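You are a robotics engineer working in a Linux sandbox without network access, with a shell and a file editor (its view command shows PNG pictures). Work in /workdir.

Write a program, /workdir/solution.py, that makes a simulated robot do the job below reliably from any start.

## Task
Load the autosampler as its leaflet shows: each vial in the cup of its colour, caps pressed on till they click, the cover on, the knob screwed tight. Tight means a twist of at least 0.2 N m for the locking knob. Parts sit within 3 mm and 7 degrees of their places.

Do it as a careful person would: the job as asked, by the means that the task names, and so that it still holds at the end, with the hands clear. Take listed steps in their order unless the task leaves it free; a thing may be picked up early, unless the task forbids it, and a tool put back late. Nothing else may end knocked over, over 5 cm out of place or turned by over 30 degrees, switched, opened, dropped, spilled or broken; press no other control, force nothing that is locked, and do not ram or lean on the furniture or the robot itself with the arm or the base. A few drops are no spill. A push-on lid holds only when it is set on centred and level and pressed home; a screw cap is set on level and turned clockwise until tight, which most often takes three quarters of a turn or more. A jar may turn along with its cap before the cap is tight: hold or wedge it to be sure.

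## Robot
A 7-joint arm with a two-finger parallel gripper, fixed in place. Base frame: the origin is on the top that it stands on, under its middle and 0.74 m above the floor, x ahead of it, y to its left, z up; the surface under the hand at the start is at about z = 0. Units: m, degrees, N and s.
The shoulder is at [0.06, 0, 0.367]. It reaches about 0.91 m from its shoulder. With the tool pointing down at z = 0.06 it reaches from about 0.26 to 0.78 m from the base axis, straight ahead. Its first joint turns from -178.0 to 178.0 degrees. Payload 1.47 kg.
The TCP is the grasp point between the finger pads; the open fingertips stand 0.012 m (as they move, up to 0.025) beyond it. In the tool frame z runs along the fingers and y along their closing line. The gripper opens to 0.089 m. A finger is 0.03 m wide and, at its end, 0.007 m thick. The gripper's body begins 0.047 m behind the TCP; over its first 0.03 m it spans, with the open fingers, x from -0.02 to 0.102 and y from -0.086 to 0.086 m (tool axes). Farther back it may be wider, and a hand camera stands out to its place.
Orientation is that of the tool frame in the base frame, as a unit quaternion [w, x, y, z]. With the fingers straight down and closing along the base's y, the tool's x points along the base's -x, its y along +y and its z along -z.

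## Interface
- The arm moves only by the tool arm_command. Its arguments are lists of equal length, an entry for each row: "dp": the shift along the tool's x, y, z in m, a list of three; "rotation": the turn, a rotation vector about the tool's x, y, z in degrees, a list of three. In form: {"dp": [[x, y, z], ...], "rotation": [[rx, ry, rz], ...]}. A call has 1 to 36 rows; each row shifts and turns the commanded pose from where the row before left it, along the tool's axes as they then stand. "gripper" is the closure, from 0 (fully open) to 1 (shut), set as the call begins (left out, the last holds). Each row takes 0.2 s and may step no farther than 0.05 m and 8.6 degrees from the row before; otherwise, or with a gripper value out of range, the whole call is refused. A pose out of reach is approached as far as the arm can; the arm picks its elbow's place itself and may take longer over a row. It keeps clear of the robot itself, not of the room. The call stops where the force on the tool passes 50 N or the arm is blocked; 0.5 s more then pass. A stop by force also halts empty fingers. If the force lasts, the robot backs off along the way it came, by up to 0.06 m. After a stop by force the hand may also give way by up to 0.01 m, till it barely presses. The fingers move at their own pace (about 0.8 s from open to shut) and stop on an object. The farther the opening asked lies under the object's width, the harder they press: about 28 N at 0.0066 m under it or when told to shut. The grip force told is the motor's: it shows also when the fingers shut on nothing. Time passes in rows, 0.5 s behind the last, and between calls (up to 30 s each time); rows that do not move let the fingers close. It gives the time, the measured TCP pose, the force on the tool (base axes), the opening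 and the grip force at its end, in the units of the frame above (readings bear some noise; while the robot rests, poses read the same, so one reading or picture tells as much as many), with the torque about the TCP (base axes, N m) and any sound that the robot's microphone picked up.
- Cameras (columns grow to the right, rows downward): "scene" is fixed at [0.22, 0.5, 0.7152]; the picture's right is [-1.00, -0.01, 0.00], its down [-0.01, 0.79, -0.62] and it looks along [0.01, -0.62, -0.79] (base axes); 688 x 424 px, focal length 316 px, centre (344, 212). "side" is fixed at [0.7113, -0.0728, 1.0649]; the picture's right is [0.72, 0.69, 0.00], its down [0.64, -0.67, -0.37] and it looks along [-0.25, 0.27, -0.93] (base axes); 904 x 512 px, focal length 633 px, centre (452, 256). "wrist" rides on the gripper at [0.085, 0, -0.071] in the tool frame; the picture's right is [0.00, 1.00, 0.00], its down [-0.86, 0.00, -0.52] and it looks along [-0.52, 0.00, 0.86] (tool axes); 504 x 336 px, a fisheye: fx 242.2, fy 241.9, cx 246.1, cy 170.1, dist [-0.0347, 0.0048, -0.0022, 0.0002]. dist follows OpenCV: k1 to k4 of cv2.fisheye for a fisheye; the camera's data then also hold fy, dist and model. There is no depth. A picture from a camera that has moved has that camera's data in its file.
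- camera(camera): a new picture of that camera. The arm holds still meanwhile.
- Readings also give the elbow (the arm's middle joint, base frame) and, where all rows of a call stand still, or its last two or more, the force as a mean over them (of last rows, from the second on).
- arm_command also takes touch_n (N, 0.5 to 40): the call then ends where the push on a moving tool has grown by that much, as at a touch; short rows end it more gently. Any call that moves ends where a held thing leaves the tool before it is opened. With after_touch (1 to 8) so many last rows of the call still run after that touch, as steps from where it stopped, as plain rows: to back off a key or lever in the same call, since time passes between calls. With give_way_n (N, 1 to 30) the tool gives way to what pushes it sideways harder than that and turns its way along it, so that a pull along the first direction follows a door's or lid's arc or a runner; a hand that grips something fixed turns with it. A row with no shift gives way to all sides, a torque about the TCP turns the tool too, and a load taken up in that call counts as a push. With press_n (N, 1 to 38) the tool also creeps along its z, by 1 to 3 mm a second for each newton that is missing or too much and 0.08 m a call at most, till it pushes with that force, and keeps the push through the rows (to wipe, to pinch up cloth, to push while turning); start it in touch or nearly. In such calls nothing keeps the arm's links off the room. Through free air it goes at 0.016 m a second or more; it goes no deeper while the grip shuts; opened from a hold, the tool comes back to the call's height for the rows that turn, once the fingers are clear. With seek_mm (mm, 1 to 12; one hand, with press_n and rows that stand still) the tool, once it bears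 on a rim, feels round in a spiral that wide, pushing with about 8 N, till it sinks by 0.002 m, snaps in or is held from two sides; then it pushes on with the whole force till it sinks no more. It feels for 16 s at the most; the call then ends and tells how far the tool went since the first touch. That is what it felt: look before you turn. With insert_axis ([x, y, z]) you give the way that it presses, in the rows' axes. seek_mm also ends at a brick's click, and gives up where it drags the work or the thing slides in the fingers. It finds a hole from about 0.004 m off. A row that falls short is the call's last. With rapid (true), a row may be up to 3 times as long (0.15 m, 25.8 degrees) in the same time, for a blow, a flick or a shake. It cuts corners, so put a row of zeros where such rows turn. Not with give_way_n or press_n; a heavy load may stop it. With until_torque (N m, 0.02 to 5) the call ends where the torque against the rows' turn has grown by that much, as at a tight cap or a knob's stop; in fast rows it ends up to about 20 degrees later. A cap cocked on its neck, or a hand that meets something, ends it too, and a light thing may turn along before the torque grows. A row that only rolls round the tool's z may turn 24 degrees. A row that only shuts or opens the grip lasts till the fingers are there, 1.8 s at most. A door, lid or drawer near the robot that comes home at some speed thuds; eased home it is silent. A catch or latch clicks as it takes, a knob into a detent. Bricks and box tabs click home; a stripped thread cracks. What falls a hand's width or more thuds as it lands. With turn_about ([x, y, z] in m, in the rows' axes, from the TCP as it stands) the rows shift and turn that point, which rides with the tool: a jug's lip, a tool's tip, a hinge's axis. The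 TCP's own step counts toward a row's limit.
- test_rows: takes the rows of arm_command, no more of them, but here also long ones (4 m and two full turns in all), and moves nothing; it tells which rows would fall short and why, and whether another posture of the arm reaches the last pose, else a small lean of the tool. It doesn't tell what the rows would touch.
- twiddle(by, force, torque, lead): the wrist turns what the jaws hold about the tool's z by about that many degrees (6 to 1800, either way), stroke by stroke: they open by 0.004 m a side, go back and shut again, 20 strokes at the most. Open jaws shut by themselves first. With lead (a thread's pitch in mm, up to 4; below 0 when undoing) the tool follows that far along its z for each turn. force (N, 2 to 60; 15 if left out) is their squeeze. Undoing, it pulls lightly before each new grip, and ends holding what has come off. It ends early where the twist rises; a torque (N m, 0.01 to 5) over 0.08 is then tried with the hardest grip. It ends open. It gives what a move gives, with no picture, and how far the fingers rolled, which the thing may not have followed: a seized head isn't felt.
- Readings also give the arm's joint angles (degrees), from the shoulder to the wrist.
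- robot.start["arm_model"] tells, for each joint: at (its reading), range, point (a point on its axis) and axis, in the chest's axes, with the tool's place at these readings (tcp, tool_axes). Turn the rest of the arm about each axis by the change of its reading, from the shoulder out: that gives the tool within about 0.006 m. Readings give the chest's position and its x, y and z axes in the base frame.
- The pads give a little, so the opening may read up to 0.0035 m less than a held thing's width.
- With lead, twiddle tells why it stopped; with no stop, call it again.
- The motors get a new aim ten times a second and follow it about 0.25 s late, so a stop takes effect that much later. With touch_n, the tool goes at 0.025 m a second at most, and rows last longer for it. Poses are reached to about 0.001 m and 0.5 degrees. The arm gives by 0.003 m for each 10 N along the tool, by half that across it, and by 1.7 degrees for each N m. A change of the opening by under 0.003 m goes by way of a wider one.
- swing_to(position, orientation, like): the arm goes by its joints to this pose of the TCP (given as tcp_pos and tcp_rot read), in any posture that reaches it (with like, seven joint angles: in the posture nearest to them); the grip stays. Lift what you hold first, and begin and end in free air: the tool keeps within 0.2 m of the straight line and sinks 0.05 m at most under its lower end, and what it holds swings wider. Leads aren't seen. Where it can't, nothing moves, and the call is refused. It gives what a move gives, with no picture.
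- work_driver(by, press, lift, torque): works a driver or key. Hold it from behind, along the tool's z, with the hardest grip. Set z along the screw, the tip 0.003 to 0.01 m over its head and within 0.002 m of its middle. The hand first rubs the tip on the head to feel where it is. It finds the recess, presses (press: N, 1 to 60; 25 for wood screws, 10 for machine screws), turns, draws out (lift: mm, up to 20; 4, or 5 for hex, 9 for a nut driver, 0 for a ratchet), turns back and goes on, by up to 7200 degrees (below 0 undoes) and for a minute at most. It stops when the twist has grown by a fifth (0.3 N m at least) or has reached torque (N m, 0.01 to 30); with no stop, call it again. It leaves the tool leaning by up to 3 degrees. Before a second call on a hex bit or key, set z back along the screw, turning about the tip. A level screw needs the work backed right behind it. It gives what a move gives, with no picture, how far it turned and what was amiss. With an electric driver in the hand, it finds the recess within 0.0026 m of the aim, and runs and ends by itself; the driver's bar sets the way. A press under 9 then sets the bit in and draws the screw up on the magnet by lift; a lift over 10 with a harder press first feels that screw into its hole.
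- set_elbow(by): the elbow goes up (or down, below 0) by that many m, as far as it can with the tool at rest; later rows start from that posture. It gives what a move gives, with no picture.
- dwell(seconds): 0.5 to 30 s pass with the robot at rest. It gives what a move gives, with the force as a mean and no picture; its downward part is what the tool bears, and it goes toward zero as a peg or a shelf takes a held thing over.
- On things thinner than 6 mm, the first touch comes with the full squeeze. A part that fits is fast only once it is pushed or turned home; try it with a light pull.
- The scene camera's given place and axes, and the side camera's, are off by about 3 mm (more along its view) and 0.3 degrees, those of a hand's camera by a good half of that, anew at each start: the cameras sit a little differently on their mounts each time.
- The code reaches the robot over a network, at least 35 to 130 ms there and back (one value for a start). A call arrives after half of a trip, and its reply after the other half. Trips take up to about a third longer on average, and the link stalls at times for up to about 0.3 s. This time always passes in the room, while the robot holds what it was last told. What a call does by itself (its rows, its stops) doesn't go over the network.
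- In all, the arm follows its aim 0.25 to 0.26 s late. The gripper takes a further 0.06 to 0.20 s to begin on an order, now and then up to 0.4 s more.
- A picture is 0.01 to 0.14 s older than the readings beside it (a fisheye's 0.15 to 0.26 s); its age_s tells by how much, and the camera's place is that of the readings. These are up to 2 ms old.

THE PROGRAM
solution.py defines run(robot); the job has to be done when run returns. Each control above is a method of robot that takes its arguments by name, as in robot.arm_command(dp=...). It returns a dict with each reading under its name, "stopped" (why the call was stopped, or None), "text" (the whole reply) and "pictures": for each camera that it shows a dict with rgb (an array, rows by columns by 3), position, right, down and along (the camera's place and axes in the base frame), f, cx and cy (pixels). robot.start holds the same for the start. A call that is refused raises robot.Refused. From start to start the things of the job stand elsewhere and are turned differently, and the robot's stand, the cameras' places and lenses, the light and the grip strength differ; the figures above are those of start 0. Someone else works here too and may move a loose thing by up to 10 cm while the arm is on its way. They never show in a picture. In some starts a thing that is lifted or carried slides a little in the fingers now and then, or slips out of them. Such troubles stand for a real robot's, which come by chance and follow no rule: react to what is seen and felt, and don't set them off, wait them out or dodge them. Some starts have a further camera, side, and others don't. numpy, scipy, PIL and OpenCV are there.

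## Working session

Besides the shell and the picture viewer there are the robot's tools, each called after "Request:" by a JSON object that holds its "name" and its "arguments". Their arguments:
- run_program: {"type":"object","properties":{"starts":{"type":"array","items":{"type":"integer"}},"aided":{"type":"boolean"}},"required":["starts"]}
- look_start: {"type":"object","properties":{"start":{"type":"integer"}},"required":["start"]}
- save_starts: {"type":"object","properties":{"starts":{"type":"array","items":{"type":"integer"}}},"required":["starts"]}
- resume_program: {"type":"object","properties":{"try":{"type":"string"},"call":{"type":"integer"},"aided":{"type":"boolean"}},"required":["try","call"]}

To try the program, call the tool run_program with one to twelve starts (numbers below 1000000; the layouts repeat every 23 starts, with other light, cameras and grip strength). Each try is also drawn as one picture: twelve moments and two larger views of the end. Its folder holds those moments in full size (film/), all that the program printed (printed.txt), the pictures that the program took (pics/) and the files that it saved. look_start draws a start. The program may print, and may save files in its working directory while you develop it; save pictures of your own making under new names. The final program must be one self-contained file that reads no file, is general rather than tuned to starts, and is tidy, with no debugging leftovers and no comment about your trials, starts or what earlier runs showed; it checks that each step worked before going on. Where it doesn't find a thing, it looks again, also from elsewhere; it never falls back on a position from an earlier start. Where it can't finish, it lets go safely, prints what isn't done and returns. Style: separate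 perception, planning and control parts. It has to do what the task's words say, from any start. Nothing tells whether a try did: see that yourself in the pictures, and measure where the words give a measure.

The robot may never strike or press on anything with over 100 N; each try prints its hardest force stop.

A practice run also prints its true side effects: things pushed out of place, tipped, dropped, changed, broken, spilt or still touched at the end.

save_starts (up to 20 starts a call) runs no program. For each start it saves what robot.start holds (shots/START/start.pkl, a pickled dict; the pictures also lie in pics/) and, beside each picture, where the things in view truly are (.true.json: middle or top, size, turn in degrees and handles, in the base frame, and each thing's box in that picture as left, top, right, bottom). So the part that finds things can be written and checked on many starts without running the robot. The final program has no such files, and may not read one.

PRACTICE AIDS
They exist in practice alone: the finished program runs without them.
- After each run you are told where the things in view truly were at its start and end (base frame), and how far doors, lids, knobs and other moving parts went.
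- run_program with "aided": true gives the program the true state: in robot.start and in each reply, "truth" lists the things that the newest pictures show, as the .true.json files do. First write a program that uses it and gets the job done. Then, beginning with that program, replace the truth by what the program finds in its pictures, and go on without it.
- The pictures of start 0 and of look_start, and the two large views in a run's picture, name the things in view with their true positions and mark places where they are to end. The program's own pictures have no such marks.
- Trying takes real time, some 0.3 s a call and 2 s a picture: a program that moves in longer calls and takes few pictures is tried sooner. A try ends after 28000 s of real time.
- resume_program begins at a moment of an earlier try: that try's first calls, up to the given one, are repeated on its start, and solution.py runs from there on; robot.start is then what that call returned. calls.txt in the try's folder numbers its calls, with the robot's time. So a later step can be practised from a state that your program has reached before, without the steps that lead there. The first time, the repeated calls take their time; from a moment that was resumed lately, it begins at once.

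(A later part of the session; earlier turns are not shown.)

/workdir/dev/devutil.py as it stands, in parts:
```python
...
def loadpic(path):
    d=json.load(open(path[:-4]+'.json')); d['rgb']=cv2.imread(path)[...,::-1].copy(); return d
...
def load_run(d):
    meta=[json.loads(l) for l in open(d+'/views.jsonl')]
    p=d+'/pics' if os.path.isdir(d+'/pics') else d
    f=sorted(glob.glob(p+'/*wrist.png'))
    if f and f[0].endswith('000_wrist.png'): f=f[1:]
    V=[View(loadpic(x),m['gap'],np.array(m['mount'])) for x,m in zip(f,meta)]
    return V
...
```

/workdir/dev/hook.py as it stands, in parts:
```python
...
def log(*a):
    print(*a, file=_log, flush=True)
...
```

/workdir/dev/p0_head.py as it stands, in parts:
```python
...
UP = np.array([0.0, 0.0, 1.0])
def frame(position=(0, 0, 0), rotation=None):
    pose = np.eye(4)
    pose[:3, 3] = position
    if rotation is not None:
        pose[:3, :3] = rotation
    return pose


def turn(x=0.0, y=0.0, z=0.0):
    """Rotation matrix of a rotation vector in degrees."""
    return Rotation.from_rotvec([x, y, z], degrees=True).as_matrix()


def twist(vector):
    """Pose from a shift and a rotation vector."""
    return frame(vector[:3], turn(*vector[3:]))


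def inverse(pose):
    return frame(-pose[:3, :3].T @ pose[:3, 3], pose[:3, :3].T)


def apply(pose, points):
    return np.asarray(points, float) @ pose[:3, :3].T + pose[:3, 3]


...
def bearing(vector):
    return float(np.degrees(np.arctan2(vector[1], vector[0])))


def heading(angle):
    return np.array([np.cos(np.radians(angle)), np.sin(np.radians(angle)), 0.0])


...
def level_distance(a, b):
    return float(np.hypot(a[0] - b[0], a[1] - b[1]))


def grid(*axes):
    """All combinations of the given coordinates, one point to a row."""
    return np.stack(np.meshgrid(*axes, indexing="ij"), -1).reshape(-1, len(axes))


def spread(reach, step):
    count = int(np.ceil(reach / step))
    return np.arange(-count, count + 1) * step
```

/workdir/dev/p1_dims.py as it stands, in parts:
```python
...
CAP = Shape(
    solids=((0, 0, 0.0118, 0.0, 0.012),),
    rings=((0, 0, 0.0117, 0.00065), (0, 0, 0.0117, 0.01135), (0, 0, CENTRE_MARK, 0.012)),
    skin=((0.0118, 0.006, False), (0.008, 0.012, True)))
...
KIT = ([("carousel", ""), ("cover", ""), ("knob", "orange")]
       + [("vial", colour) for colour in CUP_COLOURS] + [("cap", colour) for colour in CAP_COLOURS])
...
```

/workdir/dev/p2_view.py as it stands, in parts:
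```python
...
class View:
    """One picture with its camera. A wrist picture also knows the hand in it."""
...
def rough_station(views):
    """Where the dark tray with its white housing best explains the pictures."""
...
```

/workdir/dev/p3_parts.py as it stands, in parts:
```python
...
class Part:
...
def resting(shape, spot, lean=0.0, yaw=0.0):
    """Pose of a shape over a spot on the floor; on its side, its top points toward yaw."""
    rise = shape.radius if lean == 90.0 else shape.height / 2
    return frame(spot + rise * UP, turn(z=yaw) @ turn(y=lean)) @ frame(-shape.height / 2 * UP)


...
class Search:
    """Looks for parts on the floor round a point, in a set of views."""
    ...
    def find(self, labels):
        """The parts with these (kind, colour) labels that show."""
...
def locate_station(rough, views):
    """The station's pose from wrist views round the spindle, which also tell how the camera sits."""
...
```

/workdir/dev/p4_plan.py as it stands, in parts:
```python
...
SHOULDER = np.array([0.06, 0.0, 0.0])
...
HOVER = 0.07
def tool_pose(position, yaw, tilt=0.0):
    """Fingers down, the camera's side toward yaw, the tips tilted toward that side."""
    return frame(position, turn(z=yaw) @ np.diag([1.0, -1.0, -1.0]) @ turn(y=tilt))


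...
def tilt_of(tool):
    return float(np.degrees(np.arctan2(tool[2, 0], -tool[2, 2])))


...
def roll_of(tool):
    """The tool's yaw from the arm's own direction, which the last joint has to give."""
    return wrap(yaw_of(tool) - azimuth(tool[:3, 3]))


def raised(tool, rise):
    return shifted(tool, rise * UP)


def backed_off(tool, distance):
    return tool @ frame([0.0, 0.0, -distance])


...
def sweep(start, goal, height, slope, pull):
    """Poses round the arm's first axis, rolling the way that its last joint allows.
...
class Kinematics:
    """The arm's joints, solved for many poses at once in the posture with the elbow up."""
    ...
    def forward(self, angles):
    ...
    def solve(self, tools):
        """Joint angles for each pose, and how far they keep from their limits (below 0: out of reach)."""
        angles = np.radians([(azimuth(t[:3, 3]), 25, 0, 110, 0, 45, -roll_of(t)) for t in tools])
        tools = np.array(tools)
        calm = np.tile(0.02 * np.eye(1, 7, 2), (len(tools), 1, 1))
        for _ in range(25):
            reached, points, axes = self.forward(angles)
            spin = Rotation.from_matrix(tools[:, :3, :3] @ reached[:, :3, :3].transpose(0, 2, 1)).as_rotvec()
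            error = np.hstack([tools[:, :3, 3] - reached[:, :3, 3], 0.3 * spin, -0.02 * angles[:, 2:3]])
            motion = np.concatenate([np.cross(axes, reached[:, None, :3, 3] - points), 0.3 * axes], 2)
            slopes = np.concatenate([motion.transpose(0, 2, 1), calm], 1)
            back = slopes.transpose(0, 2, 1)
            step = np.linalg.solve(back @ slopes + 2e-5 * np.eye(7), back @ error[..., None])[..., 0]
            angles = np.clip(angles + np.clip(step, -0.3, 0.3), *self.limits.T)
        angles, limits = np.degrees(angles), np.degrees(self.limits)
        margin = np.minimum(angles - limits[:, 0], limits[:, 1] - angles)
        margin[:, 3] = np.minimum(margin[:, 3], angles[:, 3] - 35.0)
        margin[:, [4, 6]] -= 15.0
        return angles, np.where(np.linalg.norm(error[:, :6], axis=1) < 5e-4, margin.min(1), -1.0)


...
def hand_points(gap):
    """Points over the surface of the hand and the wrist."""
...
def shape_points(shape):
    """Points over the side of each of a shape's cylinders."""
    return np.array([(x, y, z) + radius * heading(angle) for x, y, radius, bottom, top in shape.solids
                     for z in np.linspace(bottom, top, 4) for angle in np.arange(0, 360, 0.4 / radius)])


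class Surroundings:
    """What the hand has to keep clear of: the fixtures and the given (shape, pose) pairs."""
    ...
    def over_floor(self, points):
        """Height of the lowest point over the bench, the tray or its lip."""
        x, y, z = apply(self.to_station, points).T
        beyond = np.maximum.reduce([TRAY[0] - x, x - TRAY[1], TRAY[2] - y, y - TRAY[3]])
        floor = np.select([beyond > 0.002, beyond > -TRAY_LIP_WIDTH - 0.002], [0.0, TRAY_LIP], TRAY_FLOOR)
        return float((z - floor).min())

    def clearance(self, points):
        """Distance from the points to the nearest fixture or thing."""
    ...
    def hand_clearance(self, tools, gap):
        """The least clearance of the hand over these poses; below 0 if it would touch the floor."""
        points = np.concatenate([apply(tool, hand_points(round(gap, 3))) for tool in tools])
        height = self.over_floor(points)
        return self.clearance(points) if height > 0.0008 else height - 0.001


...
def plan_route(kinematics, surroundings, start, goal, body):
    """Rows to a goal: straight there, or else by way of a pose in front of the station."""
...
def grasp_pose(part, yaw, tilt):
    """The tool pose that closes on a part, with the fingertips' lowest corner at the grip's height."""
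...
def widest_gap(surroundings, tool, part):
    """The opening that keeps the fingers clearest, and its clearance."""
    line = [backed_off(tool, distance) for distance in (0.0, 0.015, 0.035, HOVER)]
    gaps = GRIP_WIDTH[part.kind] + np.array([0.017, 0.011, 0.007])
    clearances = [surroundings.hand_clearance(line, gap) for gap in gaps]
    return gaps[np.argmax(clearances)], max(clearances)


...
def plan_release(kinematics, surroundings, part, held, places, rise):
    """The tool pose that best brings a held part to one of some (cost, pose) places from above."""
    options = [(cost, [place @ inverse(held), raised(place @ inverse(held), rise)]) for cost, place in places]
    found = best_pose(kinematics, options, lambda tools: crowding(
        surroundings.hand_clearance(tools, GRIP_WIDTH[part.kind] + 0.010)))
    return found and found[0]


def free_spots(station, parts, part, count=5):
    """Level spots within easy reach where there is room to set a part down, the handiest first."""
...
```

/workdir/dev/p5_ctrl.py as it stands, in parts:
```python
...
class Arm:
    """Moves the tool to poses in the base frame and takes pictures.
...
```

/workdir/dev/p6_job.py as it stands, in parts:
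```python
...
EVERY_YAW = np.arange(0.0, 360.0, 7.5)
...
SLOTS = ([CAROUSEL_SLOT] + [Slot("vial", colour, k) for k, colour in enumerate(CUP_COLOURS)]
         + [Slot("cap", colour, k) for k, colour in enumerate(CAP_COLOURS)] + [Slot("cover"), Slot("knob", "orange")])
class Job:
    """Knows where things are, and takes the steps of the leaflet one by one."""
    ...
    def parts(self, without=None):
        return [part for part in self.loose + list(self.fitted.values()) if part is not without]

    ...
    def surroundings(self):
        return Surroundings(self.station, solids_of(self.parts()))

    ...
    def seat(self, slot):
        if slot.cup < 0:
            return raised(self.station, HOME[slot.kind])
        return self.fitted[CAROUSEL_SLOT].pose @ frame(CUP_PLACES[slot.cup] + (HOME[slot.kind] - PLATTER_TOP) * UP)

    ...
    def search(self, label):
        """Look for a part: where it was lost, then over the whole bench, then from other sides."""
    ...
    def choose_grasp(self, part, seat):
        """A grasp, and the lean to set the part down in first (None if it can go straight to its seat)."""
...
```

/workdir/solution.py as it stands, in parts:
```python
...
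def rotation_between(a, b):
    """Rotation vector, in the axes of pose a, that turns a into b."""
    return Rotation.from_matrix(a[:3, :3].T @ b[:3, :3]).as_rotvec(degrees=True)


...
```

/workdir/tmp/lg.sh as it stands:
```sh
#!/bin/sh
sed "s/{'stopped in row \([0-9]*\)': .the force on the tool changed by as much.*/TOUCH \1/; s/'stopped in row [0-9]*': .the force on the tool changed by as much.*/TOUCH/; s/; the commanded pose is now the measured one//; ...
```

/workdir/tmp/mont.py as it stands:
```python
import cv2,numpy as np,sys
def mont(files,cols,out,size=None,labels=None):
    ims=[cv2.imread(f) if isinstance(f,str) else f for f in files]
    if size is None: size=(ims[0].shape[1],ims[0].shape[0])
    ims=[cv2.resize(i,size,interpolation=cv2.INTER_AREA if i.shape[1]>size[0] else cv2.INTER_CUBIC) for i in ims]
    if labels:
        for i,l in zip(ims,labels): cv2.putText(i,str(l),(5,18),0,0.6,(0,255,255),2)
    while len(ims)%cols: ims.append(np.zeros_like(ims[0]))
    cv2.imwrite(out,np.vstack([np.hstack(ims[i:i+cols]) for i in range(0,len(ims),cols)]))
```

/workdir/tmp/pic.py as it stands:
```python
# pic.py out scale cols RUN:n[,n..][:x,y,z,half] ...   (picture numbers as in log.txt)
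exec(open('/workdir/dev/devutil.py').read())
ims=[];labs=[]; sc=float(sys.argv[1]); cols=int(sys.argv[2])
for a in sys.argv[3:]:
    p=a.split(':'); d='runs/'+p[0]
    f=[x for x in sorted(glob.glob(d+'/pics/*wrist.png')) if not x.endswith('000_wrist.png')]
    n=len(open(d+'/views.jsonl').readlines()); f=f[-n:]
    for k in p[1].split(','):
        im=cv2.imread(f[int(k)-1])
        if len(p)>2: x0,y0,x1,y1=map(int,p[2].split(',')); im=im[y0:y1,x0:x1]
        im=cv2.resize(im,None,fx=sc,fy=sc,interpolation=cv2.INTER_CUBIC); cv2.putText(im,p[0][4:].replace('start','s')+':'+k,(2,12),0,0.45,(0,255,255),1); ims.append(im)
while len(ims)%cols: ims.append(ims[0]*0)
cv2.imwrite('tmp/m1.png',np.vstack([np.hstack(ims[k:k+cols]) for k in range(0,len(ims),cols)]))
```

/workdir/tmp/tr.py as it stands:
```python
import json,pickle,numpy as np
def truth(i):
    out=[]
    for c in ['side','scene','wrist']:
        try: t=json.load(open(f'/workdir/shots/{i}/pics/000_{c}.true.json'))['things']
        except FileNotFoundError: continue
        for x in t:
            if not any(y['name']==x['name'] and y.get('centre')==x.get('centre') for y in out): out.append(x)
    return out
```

View /workdir/tmp/m1.png

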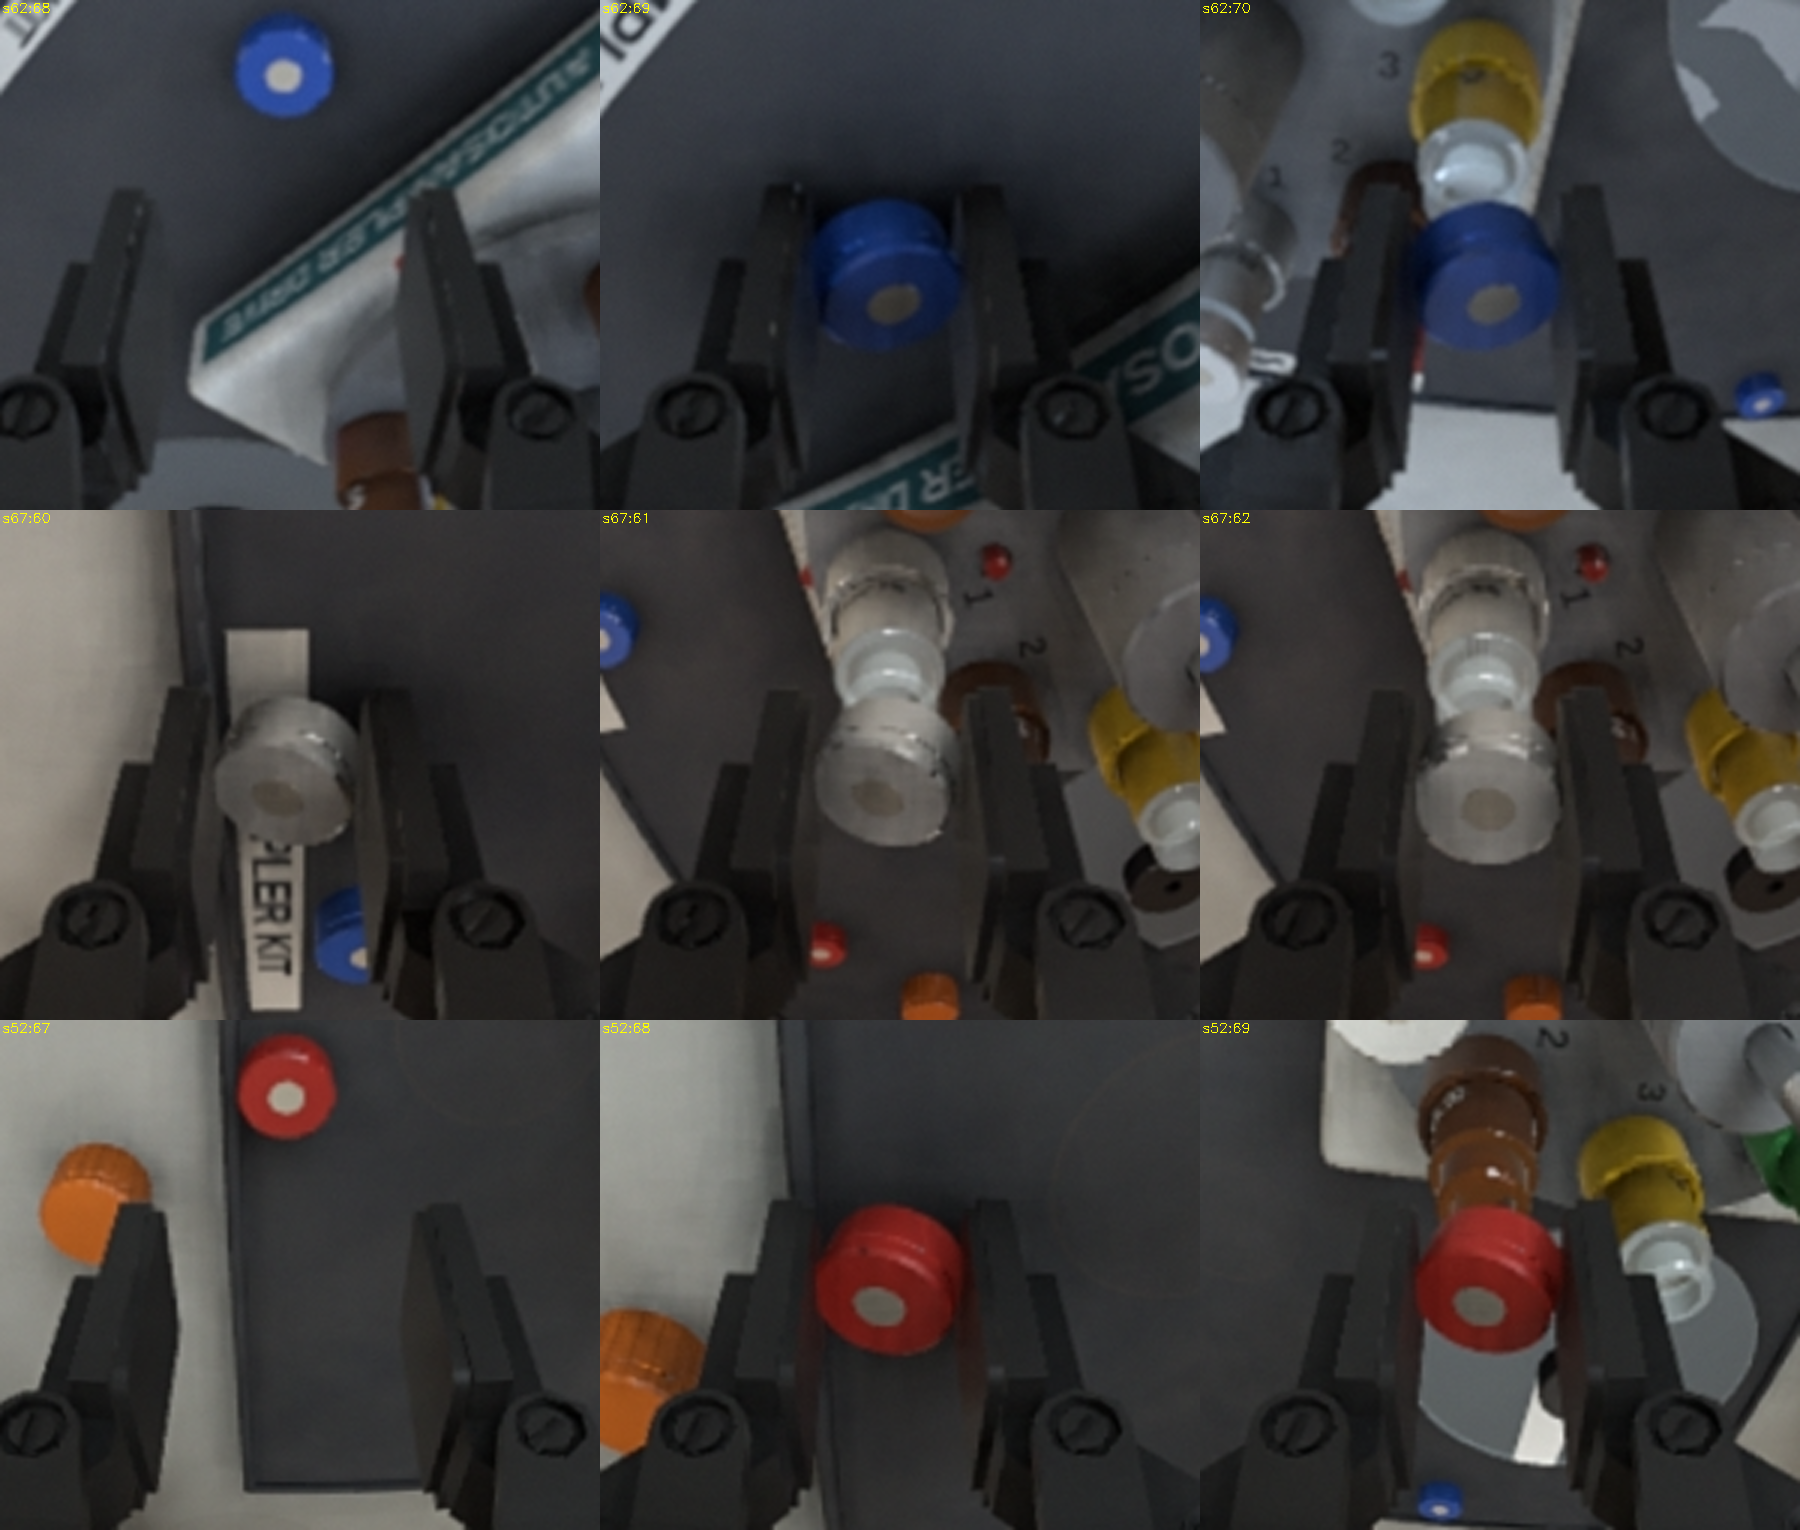

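```bash
cd /workdir; python3 - <<'EOF'
import glob,re,collections,numpy as np
S=collections.defaultdict(list)
for f in glob.glob('runs/021_start*/log.txt'):
    ls=open(f).read().split('\n')
    for i,l in enumerate(ls):
        if l.startswith('picked'):
            k=l.split(' was')[0].split()[-1]; g=float(re.search(r' g([\d.]+)/',ls[i-2]).group(1)); S[k].append((g,float(l.split()[-1])))
for k,v in S.items():
    v=np.array(v); print(k,len(v),np.percentile(v[:,0],[0,2,10,50,90,95,98,100]),'score',np.percentile(v[:,1],[0,2,5,10,50]))
EOF
cat > tmp/g3.py <<'EOF'
exec(open('/workdir/dev/devutil.py').read())
R=pickle.load(open('tmp/scene.pkl','rb'))
class Rb: pass
def job(i):
    rb=Rb(); rb.start=pickle.load(open(f'shots/{i}/start.pkl','rb'))
    j=Job.__new__(Job); j.arm=Arm(rb); j.station,_,P=R[i]; j.loose=[Part(*p) for p in P]; j.fitted={}; j.carried=None
    return j
j=job(4); K=j.arm.kinematics
for slot in SLOTS[:4]:
    part=min((p for p in j.loose if p.label==slot.label),key=lambda p:level_distance(p.middle,j.station[:3,3])); j.loose.remove(part); part.pose=j.seat(slot); j.fitted[slot]=part
part=[p for p in j.loose if p.label==('vial','green')][0]; print(part.middle)
tool,lean=j.choose_grasp(part,j.seat(SLOTS[4])); print(tool[:3,3],roll_of(tool),tilt_of(tool),lean)
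j.loose.remove(part); held=inverse(tool)@part.pose
sp=free_spots(j.station,j.parts(),part); print(sp)
places=[(5.*r,resting(part.shape,s,0,y)) for r,s in enumerate(sp) for y in EVERY_YAW[::2]]
S=j.surroundings()
rel=plan_release(K,S,part,held,places,HOVER); print(rel[:3,3],roll_of(rel),tilt_of(rel),K.solve([rel,raised(rel,HOVER)]))
body=np.concatenate([hand_points(0.022)[::3],apply(held,shape_points(part.shape))])
goal=raised(rel,0.025)
def slack(tools):
    points=np.concatenate([apply(t,body) for t in tools]); return min(S.over_floor(points)-0.06,S.clearance(points),0.022)
print([round(slack([raised(goal,d)]),3) for d in np.arange(0,.2,.015)]); print(K.solve([raised(goal,d) for d in np.arange(0,.2,.015)])[1])
print([round(slack([raised(tool,d)]),3) for d in np.arange(0,.2,.015)]); print(K.solve([raised(tool,d) for d in np.arange(0,.2,.015)])[1])
print(plan_route(K,S,tool,goal,body) is None)
print('reach map: tilt x radius, best margin over rolls / margin at roll 0')
for tilt in (-60,-45,-38,0,30,45,52,60,70):
    row=[]
    for r in np.arange(0.1,0.91,0.05):
        T=[tool_pose(SHOULDER+r*heading(-20)+0.03*UP,-20+roll,tilt) for roll in spread(150,15)]
        m=np.minimum(K.solve(T)[1],K.solve([backed_off(t,HOVER) for t in T])[1]); row.append('%3d/%3d'%(m.max(),m[10]))
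    print('%3d'%tilt,' '.join(row))
print('   ',' '.join('%7.2f'%r for r in np.arange(0.1,0.91,0.05))); print(np.degrees(K.limits))
EOF
OMP_NUM_THREADS=1 python3 tmp/g3.py
```

```text
carousel 12 [31.   31.   31.01 31.25 31.4  31.4  31.4  31.4 ] score [0.75   0.7522 0.7555 0.761  0.78  ]
vial 102 [21.3 21.4 21.5 21.8 22.1 22.2 22.3 22.5] score [0.6    0.6402 0.66   0.69   0.75  ]
cap 130 [22.7   22.958 23.09  23.45  23.8   23.855 24.552 25.2  ] score [0.24   0.4312 0.55   0.63   0.72  ]
cover 7 [38.6   38.612 38.66  38.8   38.94  38.97  38.988 39.   ] score [0.69   0.6936 0.699  0.708  0.77  ]
knob 9 [29.5 29.5 29.5 29.5 29.8 29.8 29.8 29.8] score [0.58   0.5816 0.584  0.588  0.63  ]
[ 0.8216 -0.27    0.032 ]
[ 0.8172 -0.2682  0.0607] -2.9998995632075776 29.999999999999996 0.0
[array([ 0.6416, -0.0854,  0.    ]), array([ 0.5816, -0.0853,  0.    ]), array([ 0.6217, -0.0254,  0.    ]), array([ 0.5216, -0.0852,  0.    ]), array([ 0.5617, -0.0253,  0.    ])]
[ 0.6369 -0.0848  0.0547] 0.8595522014011578 29.999999999999996 (array([[ -9.0073,  43.0503,   0.    , 123.4042,  -2.6573, -16.4625,   1.2496],
       [ -9.9325,  31.1406,   0.0169, 127.2752,  -8.167 ,  -8.4781,   5.9863]]), array([57.5958, 53.7248]))
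[-0.035, -0.02, -0.005, 0.01, 0.022, 0.022, 0.022, 0.022, 0.022, 0.022, 0.022, 0.022, 0.022, 0.022]
[55.8721 55.0077 54.2808 53.7248 53.3539 52.8248 52.7583 52.4361 52.3956 52.5147 52.7712 53.1588 53.6749 54.3177]
[-0.06, -0.045, -0.03, -0.015, -0.0, 0.015, 0.022, 0.022, 0.022, 0.022, 0.022, 0.022, 0.022, 0.022]
[17.184  19.1868 20.8552 22.2343 23.3547 24.2378 24.8985 25.347  25.5898 25.6302 25.4688 25.1032 24.5284 23.7355]
False
reach map: tilt x radius, best margin over rolls / margin at roll 0
-60  35/ 35  44/ 44  54/ 54  65/ 65  66/ 52  64/ 34  64/ -1  66/ -1  66/ -1  66/ -1  61/ -1  55/ -1  46/ -1  29/ -1  16/ -1  -1/ -1  -1/ -1
-45  21/ 21  30/ 30  40/ 40  50/ 50  61/ 61  66/ 60  68/ 43  67/ 20  68/ -1  67/ -1  64/ -1  58/ -1  48/ -1  34/ -1  14/ -1  -1/ -1  -1/ -1
-38  15/ 15  24/ 24  33/ 33  43/ 43  54/ 54  66/ 66  68/ 56  69/ 38  72/ 10  69/-12  66/ -1  59/ -1  48/ -1  33/ -1  11/ -1  -1/ -1  -1/ -1
  0  -1/ -1  -1/ -1  -1/ -1   7/  7  17/ 17  27/ 27  37/ 37  48/ 48  59/ 59  71/ 71  58/ 58  40/ 40  15/ 15  -1/ -1  -1/ -1  -1/ -1  -1/ -1
 30  -1/ -1  -1/ -1  -1/ -1  -1/ -1   0/ -1   6/  5  13/ 13  24/ 21  34/ 31  45/ 40  54/ 51  62/ 62  56/ 56  39/ 39  14/ 14  -1/ -1  -1/ -1
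 45  -1/ -1  -1/ -1  -1/ -1  -1/ -1   4/ -1   2/  2  15/ 14  22/ 20  30/ 27  49/ 36  49/ 45  55/ 55  54/ 54  47/ 47  27/ 27  -1/ -1  -1/ -1
 52  -1/ -1  -1/ -1  -1/ -1  -1/ -1  -1/ -1  -1/ -1  10/  0  18/ 11  26/ 20  41/ 29  46/ 37  49/ 45  50/ 50  44/ 44  27/ 27  -1/ -1  -1/ -1
 60  -1/ -1  -1/ -1  -1/ -1  -1/ -1  -1/ -1  -1/ -1  -1/ -1   5/ -1  27/  6  31/ 15  35/ 23  40/ 31  41/ 39  39/ 39  25/ 25  -1/ -1  -1/ -1
 70  -1/ -1  -1/ -1  -1/ -1  -1/ -1  -1/ -1  -1/ -1  -1/ -1  12/ -1  15/ -1  19/  1  23/  9  28/ 17  29/ 25  31/ 31  14/ 14  -1/ -1  -1/ -1
       0.10    0.15    0.20    0.25    0.30    0.35    0.40    0.45    0.50    0.55    0.60    0.65    0.70    0.75    0.80    0.85    0.90
[[-175.  175.]
 [-116.  118.]
 [-175.  175.]
 [  -3.  181.]
 [-175.  175.]
 [ -95.  178.]
 [-175.  175.]]
```

```bash
cd /workdir; head -40 runs/021_start50/log.txt | grep -n "picture\|station\|survey" | cut -c1-150; cat > tmp/g4.py <<'EOF'
exec(open('/workdir/dev/devutil.py').read())
class Rb: pass
def job_from_run(d,n0=1,n1=6,n2=16):
    V=load_run(d); rb=Rb(); rb.start=pickle.load(open('shots/4/start.pkl','rb'))
    j=Job.__new__(Job); j.arm=Arm(rb); j.fitted={}; j.carried=None; j.lost_near=None
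    st=rough_station([View(loadpic(x),0.089 if 'wrist' in x else None) for x in sorted(glob.glob(d+'/pics/000_*.png'))] or V[:6])
    j.station,_=locate_station(st,V[n0:n1]); j.loose=Search(V[n0:n2],j.station,[],j.station[:3,3],0.8).find(KIT)
    return j
if __name__=='__main__':
    j=job_from_run('runs/021_start50'); K=j.arm.kinematics; print(j.station[:3,3],len(j.loose))
    for slot in SLOTS[:4]:
        part=min((p for p in j.loose if p.label==slot.label),key=lambda p:level_distance(p.middle,j.station[:3,3])); j.loose.remove(part); part.pose=j.seat(slot); j.fitted[slot]=part
    part=[p for p in j.loose if p.label==('vial','green')][0]; print(part.middle)
    tool,lean=j.choose_grasp(part,j.seat(SLOTS[4])); print(tool[:3,3],roll_of(tool),tilt_of(tool),lean)
    j.loose.remove(part); held=inverse(tool)@part.pose
    sp=free_spots(j.station,j.parts(),part); print(sp)
    places=[(5.*r,resting(part.shape,s,0,y)) for r,s in enumerate(sp) for y in EVERY_YAW[::2]]
    S=j.surroundings()
    rel=plan_release(K,S,part,held,places,HOVER); print(rel[:3,3],roll_of(rel),tilt_of(rel),K.solve([rel,raised(rel,HOVER)]))
    body=np.concatenate([hand_points(0.022)[::3],apply(held,shape_points(part.shape))])
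    goal=raised(rel,0.025)
    print(plan_route(K,S,tool,goal,body) is None)
    for g in (goal,raised(goal,0.06)):
        a=sweep(raised(tool,.09),g,0,1,0); print(np.round(K.solve(a)[1]), np.round(K.solve(a)[0][-3:]))
EOF
OMP_NUM_THREADS=1 python3 tmp/g4.py
```

```text
3:  #3 picture 1 rerr [-0.3 -0.7 -0.3] pose-aim [-0.6 -0.8 -0.2]
5:  #5 picture 2 rerr [-0.2 -0.5 -0.6] pose-aim [-0.  -0.3 -0.5]
7:  #7 picture 3 rerr [-0.7 -0.4 -0. ] pose-aim [-1.1 -0.6 -0.3]
9:  #9 picture 4 rerr [-0.4 -0.4 -0.3] pose-aim [ 0.2  0.1 -0.4]
11:  #11 picture 5 rerr [-0.3 -0.5 -0.3] pose-aim [ 0.  -0.4 -0.2]
13:  #13 picture 6 rerr [-0.2 -0.5  0.1] pose-aim [ 0.4  0.3 -0.2]
14:station 0.74
16:  #15 picture 7 rerr [-0.1 -0.5 -0.3] pose-aim [-0.3  0.4 -0. ]
18:  #17 picture 8 rerr [-0.3 -0.8 -0.2] pose-aim [-0.3  0.4  0. ]
20:  #19 picture 9 rerr [-0.5 -0.9 -0.5] pose-aim [-0.   0.  -0.7]
22:  #21 picture 10 rerr [-0.  -0.5 -0. ] pose-aim [-0.7  0.2  0.5]
24:  #23 picture 11 rerr [-0.2 -0.2 -0.2] pose-aim [ 0.4 -0.2 -0.4]
26:  #25 picture 12 rerr [-0.5 -0.4 -0.4] pose-aim [-0.   0.1 -0.5]
28:  #27 picture 13 rerr [-0.5 -0.5 -0.3] pose-aim [0.2 0.8 0.5]
30:  #29 picture 14 rerr [-0.1 -0.4 -0.2] pose-aim [ 0.  -0.6 -0.5]
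32:  #31 picture 15 rerr [-0.1 -0.6 -0.5] pose-aim [-0.9  0.6 -0. ]
34:  #33 picture 16 rerr [-0.3 -0.3  0.1] pose-aim [ 0.3 -0.6  0.4]
35:survey [('yellow vial', 0.54), ('green vial', 0.5), ('white vial', 0.34)] []
39:  #36 picture 17 rerr [-0.4 -0.5 -0.4] pose-aim [-0.5 -0.5  0.1]
[ 0.4998 -0.3256  0.    ] 19
[ 0.8202 -0.2696  0.032 ]
[ 0.8158 -0.2678  0.0607] -2.992970909425793 29.999999999999996 0.0
[array([ 0.6388, -0.085 ,  0.    ]), array([ 0.5787, -0.0652,  0.    ]), array([ 0.6184, -0.005 ,  0.    ]), array([ 0.5188, -0.0855,  0.    ]), array([ 0.5584, -0.0053,  0.    ])]
[ 0.6341 -0.0843  0.0547] 0.8581667450778241 29.999999999999996 (array([[ -8.9964,  42.8011,   0.    , 124.0375,  -2.5796, -16.8461,   1.1795],
       [ -9.8424,  30.8141,   0.0082, 127.935 ,  -7.6186,  -8.8047,   5.511 ]]), array([56.9625, 53.065 ]))
False
[26. 35. 43. 50. 57. 62. 68. 73. 68. 64. 59. 55.] [[-11.  40.   0. 117.  -1.  -8.   1.]
 [-10.  39.   0. 122.  -3. -11.   2.]
 [ -9.  38.   0. 126.  -3. -14.   2.]]
[26. 36. 44. 51. 57. 63. 69. 72. 67. 62. 57. 53.] [[-10.  33.   0. 119.   2.  -2.  -2.]
 [-10.  31.   1. 124.   2.  -5.  -2.]
 [-11.  28.   0. 128. -12.  -7.   9.]]
```

```bash
cd /workdir; cat > tmp/g5.py <<'EOF'
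exec(open('/workdir/tmp/g4.py').read().split("if __name__")[0])
for s in (0,4,9):
    K=Kinematics(pickle.load(open(f'shots/{s}/start.pkl','rb')))
    rng=np.random.default_rng(0)
    T=[tool_pose(SHOULDER+rng.uniform(.5,.7)*heading(-9)+rng.uniform(.05,.25)*UP,-9+rng.uniform(-8,8),30) for _ in range(3000)]
    a,m=K.solve(T); bad=m<2; print(s,bad.mean(),np.round(a[bad][:6]),np.round(m[bad][:6],1))
    R,_,_=K.forward(np.radians(a)); e=np.array([np.linalg.norm((r-t)[:3,3]) for r,t in zip(R,T)]); w=np.array([np.linalg.norm(rotation_between(r,t)) for r,t in zip(R,T)]); print(np.round(e[bad][:8]*1e3,2),np.round(w[bad][:8],2),e.max(),w.max())
EOF
OMP_NUM_THREADS=1 python3 tmp/g5.py; diff <(sed -n '/^def plan_travel/,/^def grasp_pose/p' runs/021_start50/solution.py) <(sed -n '/^def plan_travel/,/^def grasp_pose/p' dev/p4_plan.py); cat runs/021_start50/printed.txt | tail -5
```

```text
0 0.012 [[  5.  29.  -5. 128.  50.  -8. -33.]
 [  4.  18.  -4. 138.  48.  -8. -34.]
 [-19.  18.   4. 138. -36.  -7.  26.]
 [  2.  28.  -5. 128.  29.  -6. -19.]
 [  3.  17.  -6. 139.  33.  -7. -23.]
 [-23.  25.   3. 131. -60. -10.  42.]] [-1. -1. -1. -1. -1. -1.]
[0.31 0.37 0.23 0.19 0.4  0.33 0.27 0.53] [0.12 0.14 0.1  0.09 0.17 0.12 0.1  0.2 ] 0.0007382689448145275 0.25776227741144087
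4 0.012333333333333333 [[  5.  29.  -5. 128.  50.  -8. -33.]
 [  4.  18.  -4. 138.  48.  -8. -34.]
 [-19.  18.   4. 138. -35.  -7.  26.]
 [  2.  28.  -5. 128.  29.  -6. -19.]
 [  3.  17.  -6. 139.  33.  -7. -23.]
 [-23.  25.   3. 131. -60. -10.  42.]] [-1. -1. -1. -1. -1. -1.]
[0.31 0.38 0.23 0.19 0.4  0.33 0.28 0.53] [0.13 0.14 0.1  0.09 0.17 0.12 0.1  0.2 ] 0.0007463201293245349 0.26053349791675473
9 0.012 [[  5.  29.  -5. 128.  50.  -8. -33.]
 [  4.  18.  -4. 138.  48.  -8. -34.]
 [-19.  18.   4. 138. -36.  -7.  26.]
 [  2.  28.  -5. 128.  29.  -6. -19.]
 [  3.  17.  -6. 139.  33.  -7. -23.]
 [-23.  25.   3. 131. -60. -10.  43.]] [-1. -1. -1. -1. -1. -1.]
[0.31 0.37 0.23 0.19 0.4  0.32 0.27 0.52] [0.12 0.14 0.1  0.09 0.17 0.12 0.1  0.2 ] 0.000737037583168134 0.2573080915482857
green vial at cup 4: the arm does not get there
green vial at cup 4: the arm does not get there
green vial at cup 4: the arm does not get there
green vial at cup 4: the arm does not get there
Stopped, as it keeps going wrong. Not done: green vial at cup 4, purple vial at cup 5, orange vial at cup 6, teal vial at cup 7, brown vial at cup 8, white cap at cup 1, red cap at cup 2, blue cap at cup 3, blue cap at cup 4, blue cap at cup 5, blue cap at cup 6, blue cap at cup 7, red cap at cup 8, cover, orange knob
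```

Request:
{"name": "save_starts", "arguments": {"starts": [50]}}

```text
shots/50: start.pkl, pics/000_scene.true.json, pics/000_wrist.true.json, pics/000_side.true.json
```

```bash
cd /workdir; cat > tmp/g6.py <<'EOF'
exec(open('/workdir/tmp/g4.py').read().split("if __name__")[0])
j=job_from_run('runs/021_start50'); j.arm=Arm(type('R',(),{'start':pickle.load(open('shots/50/start.pkl','rb'))})); K=j.arm.kinematics
for slot in SLOTS[:4]:
    part=min((p for p in j.loose if p.label==slot.label),key=lambda p:level_distance(p.middle,j.station[:3,3])); j.loose.remove(part); part.pose=j.seat(slot); j.fitted[slot]=part
part=[p for p in j.loose if p.label==('vial','green')][0]
tool,lean=j.choose_grasp(part,j.seat(SLOTS[4])); j.loose.remove(part)
rng=np.random.default_rng(0)
for trial in range(12):
    t=tool@twist(rng.normal(0,[.0005,.0005,.0005,.3,.3,.3])); held=inverse(t)@part.pose; held=held @ frame(rotation=turn(z=bearing(held[1, :3]) - 90.0))
    sp=free_spots(j.station,j.parts(),part)
    places=[(5.*r,resting(part.shape,s,0,y)) for r,s in enumerate(sp) for y in EVERY_YAW[::2]]
    S=j.surroundings(); rel=plan_release(K,S,part,held,places,HOVER)
    body=np.concatenate([hand_points(0.022)[::3],apply(held,shape_points(part.shape))]); goal=raised(rel,0.025)
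    print(rel[:3,3],round(roll_of(rel),1),plan_route(K,S,t,goal,body) is None,K.solve([raised(goal,d) for d in np.arange(0,.1,.015)])[1].round())
EOF
OMP_NUM_THREADS=1 python3 tmp/g6.py
```

```text
[ 0.6342 -0.0849  0.0545] 8.4 False [59. 60. -1. 63. 60. 58. 56.]
[ 0.6344 -0.0854  0.0553] 8.5 False [58. 59. 59. 63. 60. 58. 56.]
[ 0.6327 -0.0849  0.0547] 8.4 False [58. 59. 59. 63. 60. 58. 56.]
[ 0.6342 -0.0843  0.0549] -6.7 False [57. 57. 58. 56. 60. 57. 55.]
[ 0.6342 -0.085   0.0552] 8.4 False [58. 59. 59. 63. 60. 58. 56.]
[ 0.6337 -0.0835  0.0545] -6.7 False [57. 56. 58. 57. 60. 58. 56.]
[ 0.6341 -0.0837  0.0542] -6.7 False [57. 57. 58. 56. 60. 57. 55.]
[ 0.6347 -0.0843  0.0549] -6.7 False [57. 56. 57. 57. 61. 58. 56.]
[ 0.6349 -0.0856  0.055 ] 8.5 False [58. 59. 59. 63. 61. 58. 56.]
[ 0.6336 -0.0851  0.0542] 8.4 False [59. 61. -1. 63. 60. 58. 56.]
[ 0.6352 -0.0822  0.0538] -21.9 False [55. 59. 64. 63. 62. 61. 59.]
[ 0.635  -0.0836  0.0548] -21.7 False [56. 60. 65. 63. 62. 61. 60.]
```

```bash
cd /workdir; sed -i 's/axis=1) < 5e-4, margin/axis=1) < 0.002, margin/' dev/p4_plan.py; cat > tmp/g7.py <<'EOF'
exec(open('/workdir/tmp/g3.py').read().split("j=job(4)")[0])
j=job(3); K=j.arm.kinematics; S=Surroundings(j.station,[])
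for xy in [(0.017,0.184),(0.017,0.2),(0.017,0.17),(0.1,0.19),(0.125,0.1),(0.125,-0.1),(0.05,-0.13),(0.135,0.0)]:
    part=Part('cap',resting(CAP,np.array([*xy,0.0])))
    ok=[]
    for yaw,tilt in grid(np.arange(0,360,5.),np.arange(-40,76,5.)):
        t=grasp_pose(part,yaw,tilt); c=S.hand_clearance([t],0.031)
        if c>0.002:
            c=widest_gap(S,t,part)[1]
            if c>0.002: ok.append((yaw,tilt,roll_of(t),c*1e3,t))
    if not ok: print(xy,'none'); continue
    a,m=K.solve([o[-1] for o in ok]); m=np.minimum(m,K.solve([backed_off(o[-1],HOVER) for o in ok])[1])
    good=[(*o[:4],mm,*aa) for o,mm,aa in zip(ok,m,a) if mm>-10 and mm!=-1]
    good.sort(key=lambda g:(abs(g[2])>150,abs(g[1]))); print(xy,len(ok),len(good)); print(np.round(np.array(good[:4])))
EOF
OMP_NUM_THREADS=1 python3 tmp/g7.py; python3 tmp/pic.py 1.6 2 021_start49:78,79,80,81
```

```text
(0.017, 0.184) 10 0
[]
(0.017, 0.2) 29 0
[]
(0.017, 0.17) 1 0
[]
(0.1, 0.19) 18 0
[]
(0.125, 0.1) 13 0
[]
(0.125, -0.1) 56 0
[]
(0.05, -0.13) 33 0
[]
(0.135, 0.0) 21 1
[[  0. -40.   0.   3.  14.  -0.  22.   0. 167.  -0.  32.   0.]]
```

View /workdir/tmp/m1.png

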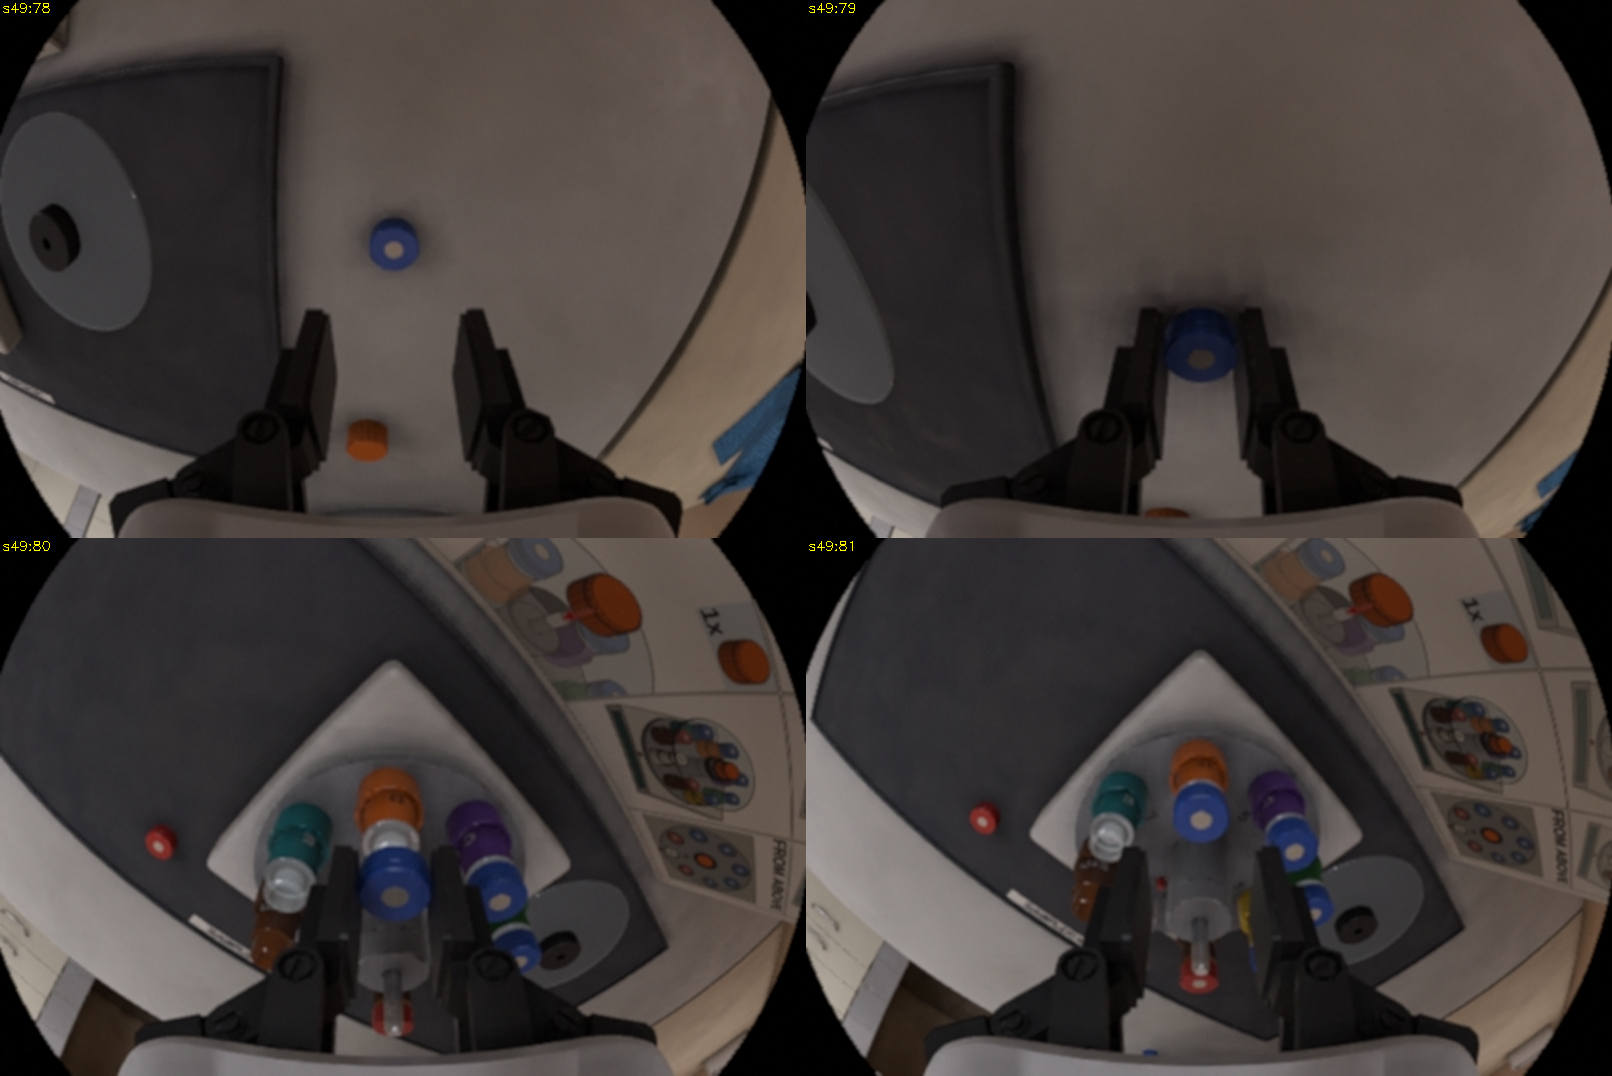

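```bash
cd /workdir; sh tmp/lg.sh runs/021_start49 200 | grep -B12 -A12 -m1 "did not close"; python3 tmp/pic.py 1.6 2 021_start49:86,87,88,89
```

```text
 #257 picture 76 rerr [ 0.3 -1. 0. ] pose-aim [ 0. -0.8 -0.2]
seated blue cap was [435.2 450.9 100. ] d [-0.2 -0.9 0. ] rot [0. 0. 0.] score 0.84
SLOT blue cap at cup 6
 #258 553.8 n1 {'gripper': 0.545} -> [436.1 451.4 174.8] r-4 t0.4 F [-0.1 -0.2 -0. ] g40.2/0 q3=13 
 #259 559.9 n27 -> [ 84.7 248.6 97.3] r5 t-7.7 F [ 0.1 0.3 -0.1] g40.2/0 q3=37 
 #260 picture 77 rerr [ 0.2 -1. 0.2] pose-aim [ 0.4 0.3 -0.6]
hover blue cap was [ 84.1 238.4 0. ] d [ 0.5 -0.3 0. ] rot [0. 0. 0.] score 0.89
 #261 562.1 n7 -> [ 83.3 245.5 72.1] r5 t-7.7 F [ 0.2 0. -0. ] g40.2/0 q3=32 
 #262 565.3 n13 {'touch_n': 4.0} -> [ 85. 239.6 29. ] r6 t-7.7 F [ 0.1 0.2 -0.1] g40.2/0 q3=9 
 #263 566.7 n1 {'gripper': 1.0} -> [ 85. 239.6 29. ] r6 t-8.1 F [-0.2 0. 0. ] g0.2/15 q3=11 
 #264 568.2 n1 {'gripper': 0.548} -> [ 85. 239.6 28.9] r6 t-8.1 F [ 0.2 -0.1 -0.2] g40.2/0 q3=11 
 #265 571.0 n11 -> [ 83.4 247.8 97.7] r5 t-8.1 F [ 0. -0.2 0.2] g40.2/0 q3=40 
TROUBLE the fingers did not close on it
SLOT blue cap at cup 6
 #266 571.8 n1 {'gripper': 0.545} -> [ 83.4 247.8 97.6] r5 t-8.1 F [-0.1 0.1 -0.2] g40.2/0 q3=40 
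 #267 572.8 set_e n0 {'by': 0.2} -> [ 83.4 247.8 97.7] r5 t-8.1 F [-0.1 -0.3 0.8] g40.2/0 q3=40 {'out of reach, approached as far as the arm can': 'row 1'}
 #268 579.1 n28 -> [409.7 41.7 100.7] r1 t0.3 F [0.2 0.2 0.1] g40.2/0 q3=2 
 #269 picture 78 rerr [ 0.4 -1.3 0.2] pose-aim [-0.5 0.3 2.8]
hover blue cap was [410.6 40.9 0. ] d [-0.4 -0.2 0. ] rot [0. 0. 0.] score 0.91
 #270 581.2 n7 -> [409.8 40.5 74.5] r1 t0.3 F [-0.2 -0.3 -0.1] g40.2/0 q3=1 
 #271 584.5 n13 {'touch_n': 4.0} -> [411.4 39.5 29. ] r1 t0.3 F [-0.2 0.2 -0.1] g40.2/0 q3=0 
 #272 585.7 n1 {'gripper': 1.0} -> [411.4 39.5 29.1] r1 t0.3 F [-0.3 -0.2 0.2] g23.1/22 q3=0 
 #273 picture 79 rerr [ 0.3 -0.9 0.2] pose-aim [ 0.8 -0.6 1.6]
picked blue cap was [410.4 39.5 0. ] d [-0.1 -0.1 -0. ] rot [ 0. -0. -0.] score 0.67
 #274 593.2 n33 -> [419. 494.1 145. ] r-8 t0.5 F [ 0.4 -0.2 -0. ] g23.1/22 q3=18 
```

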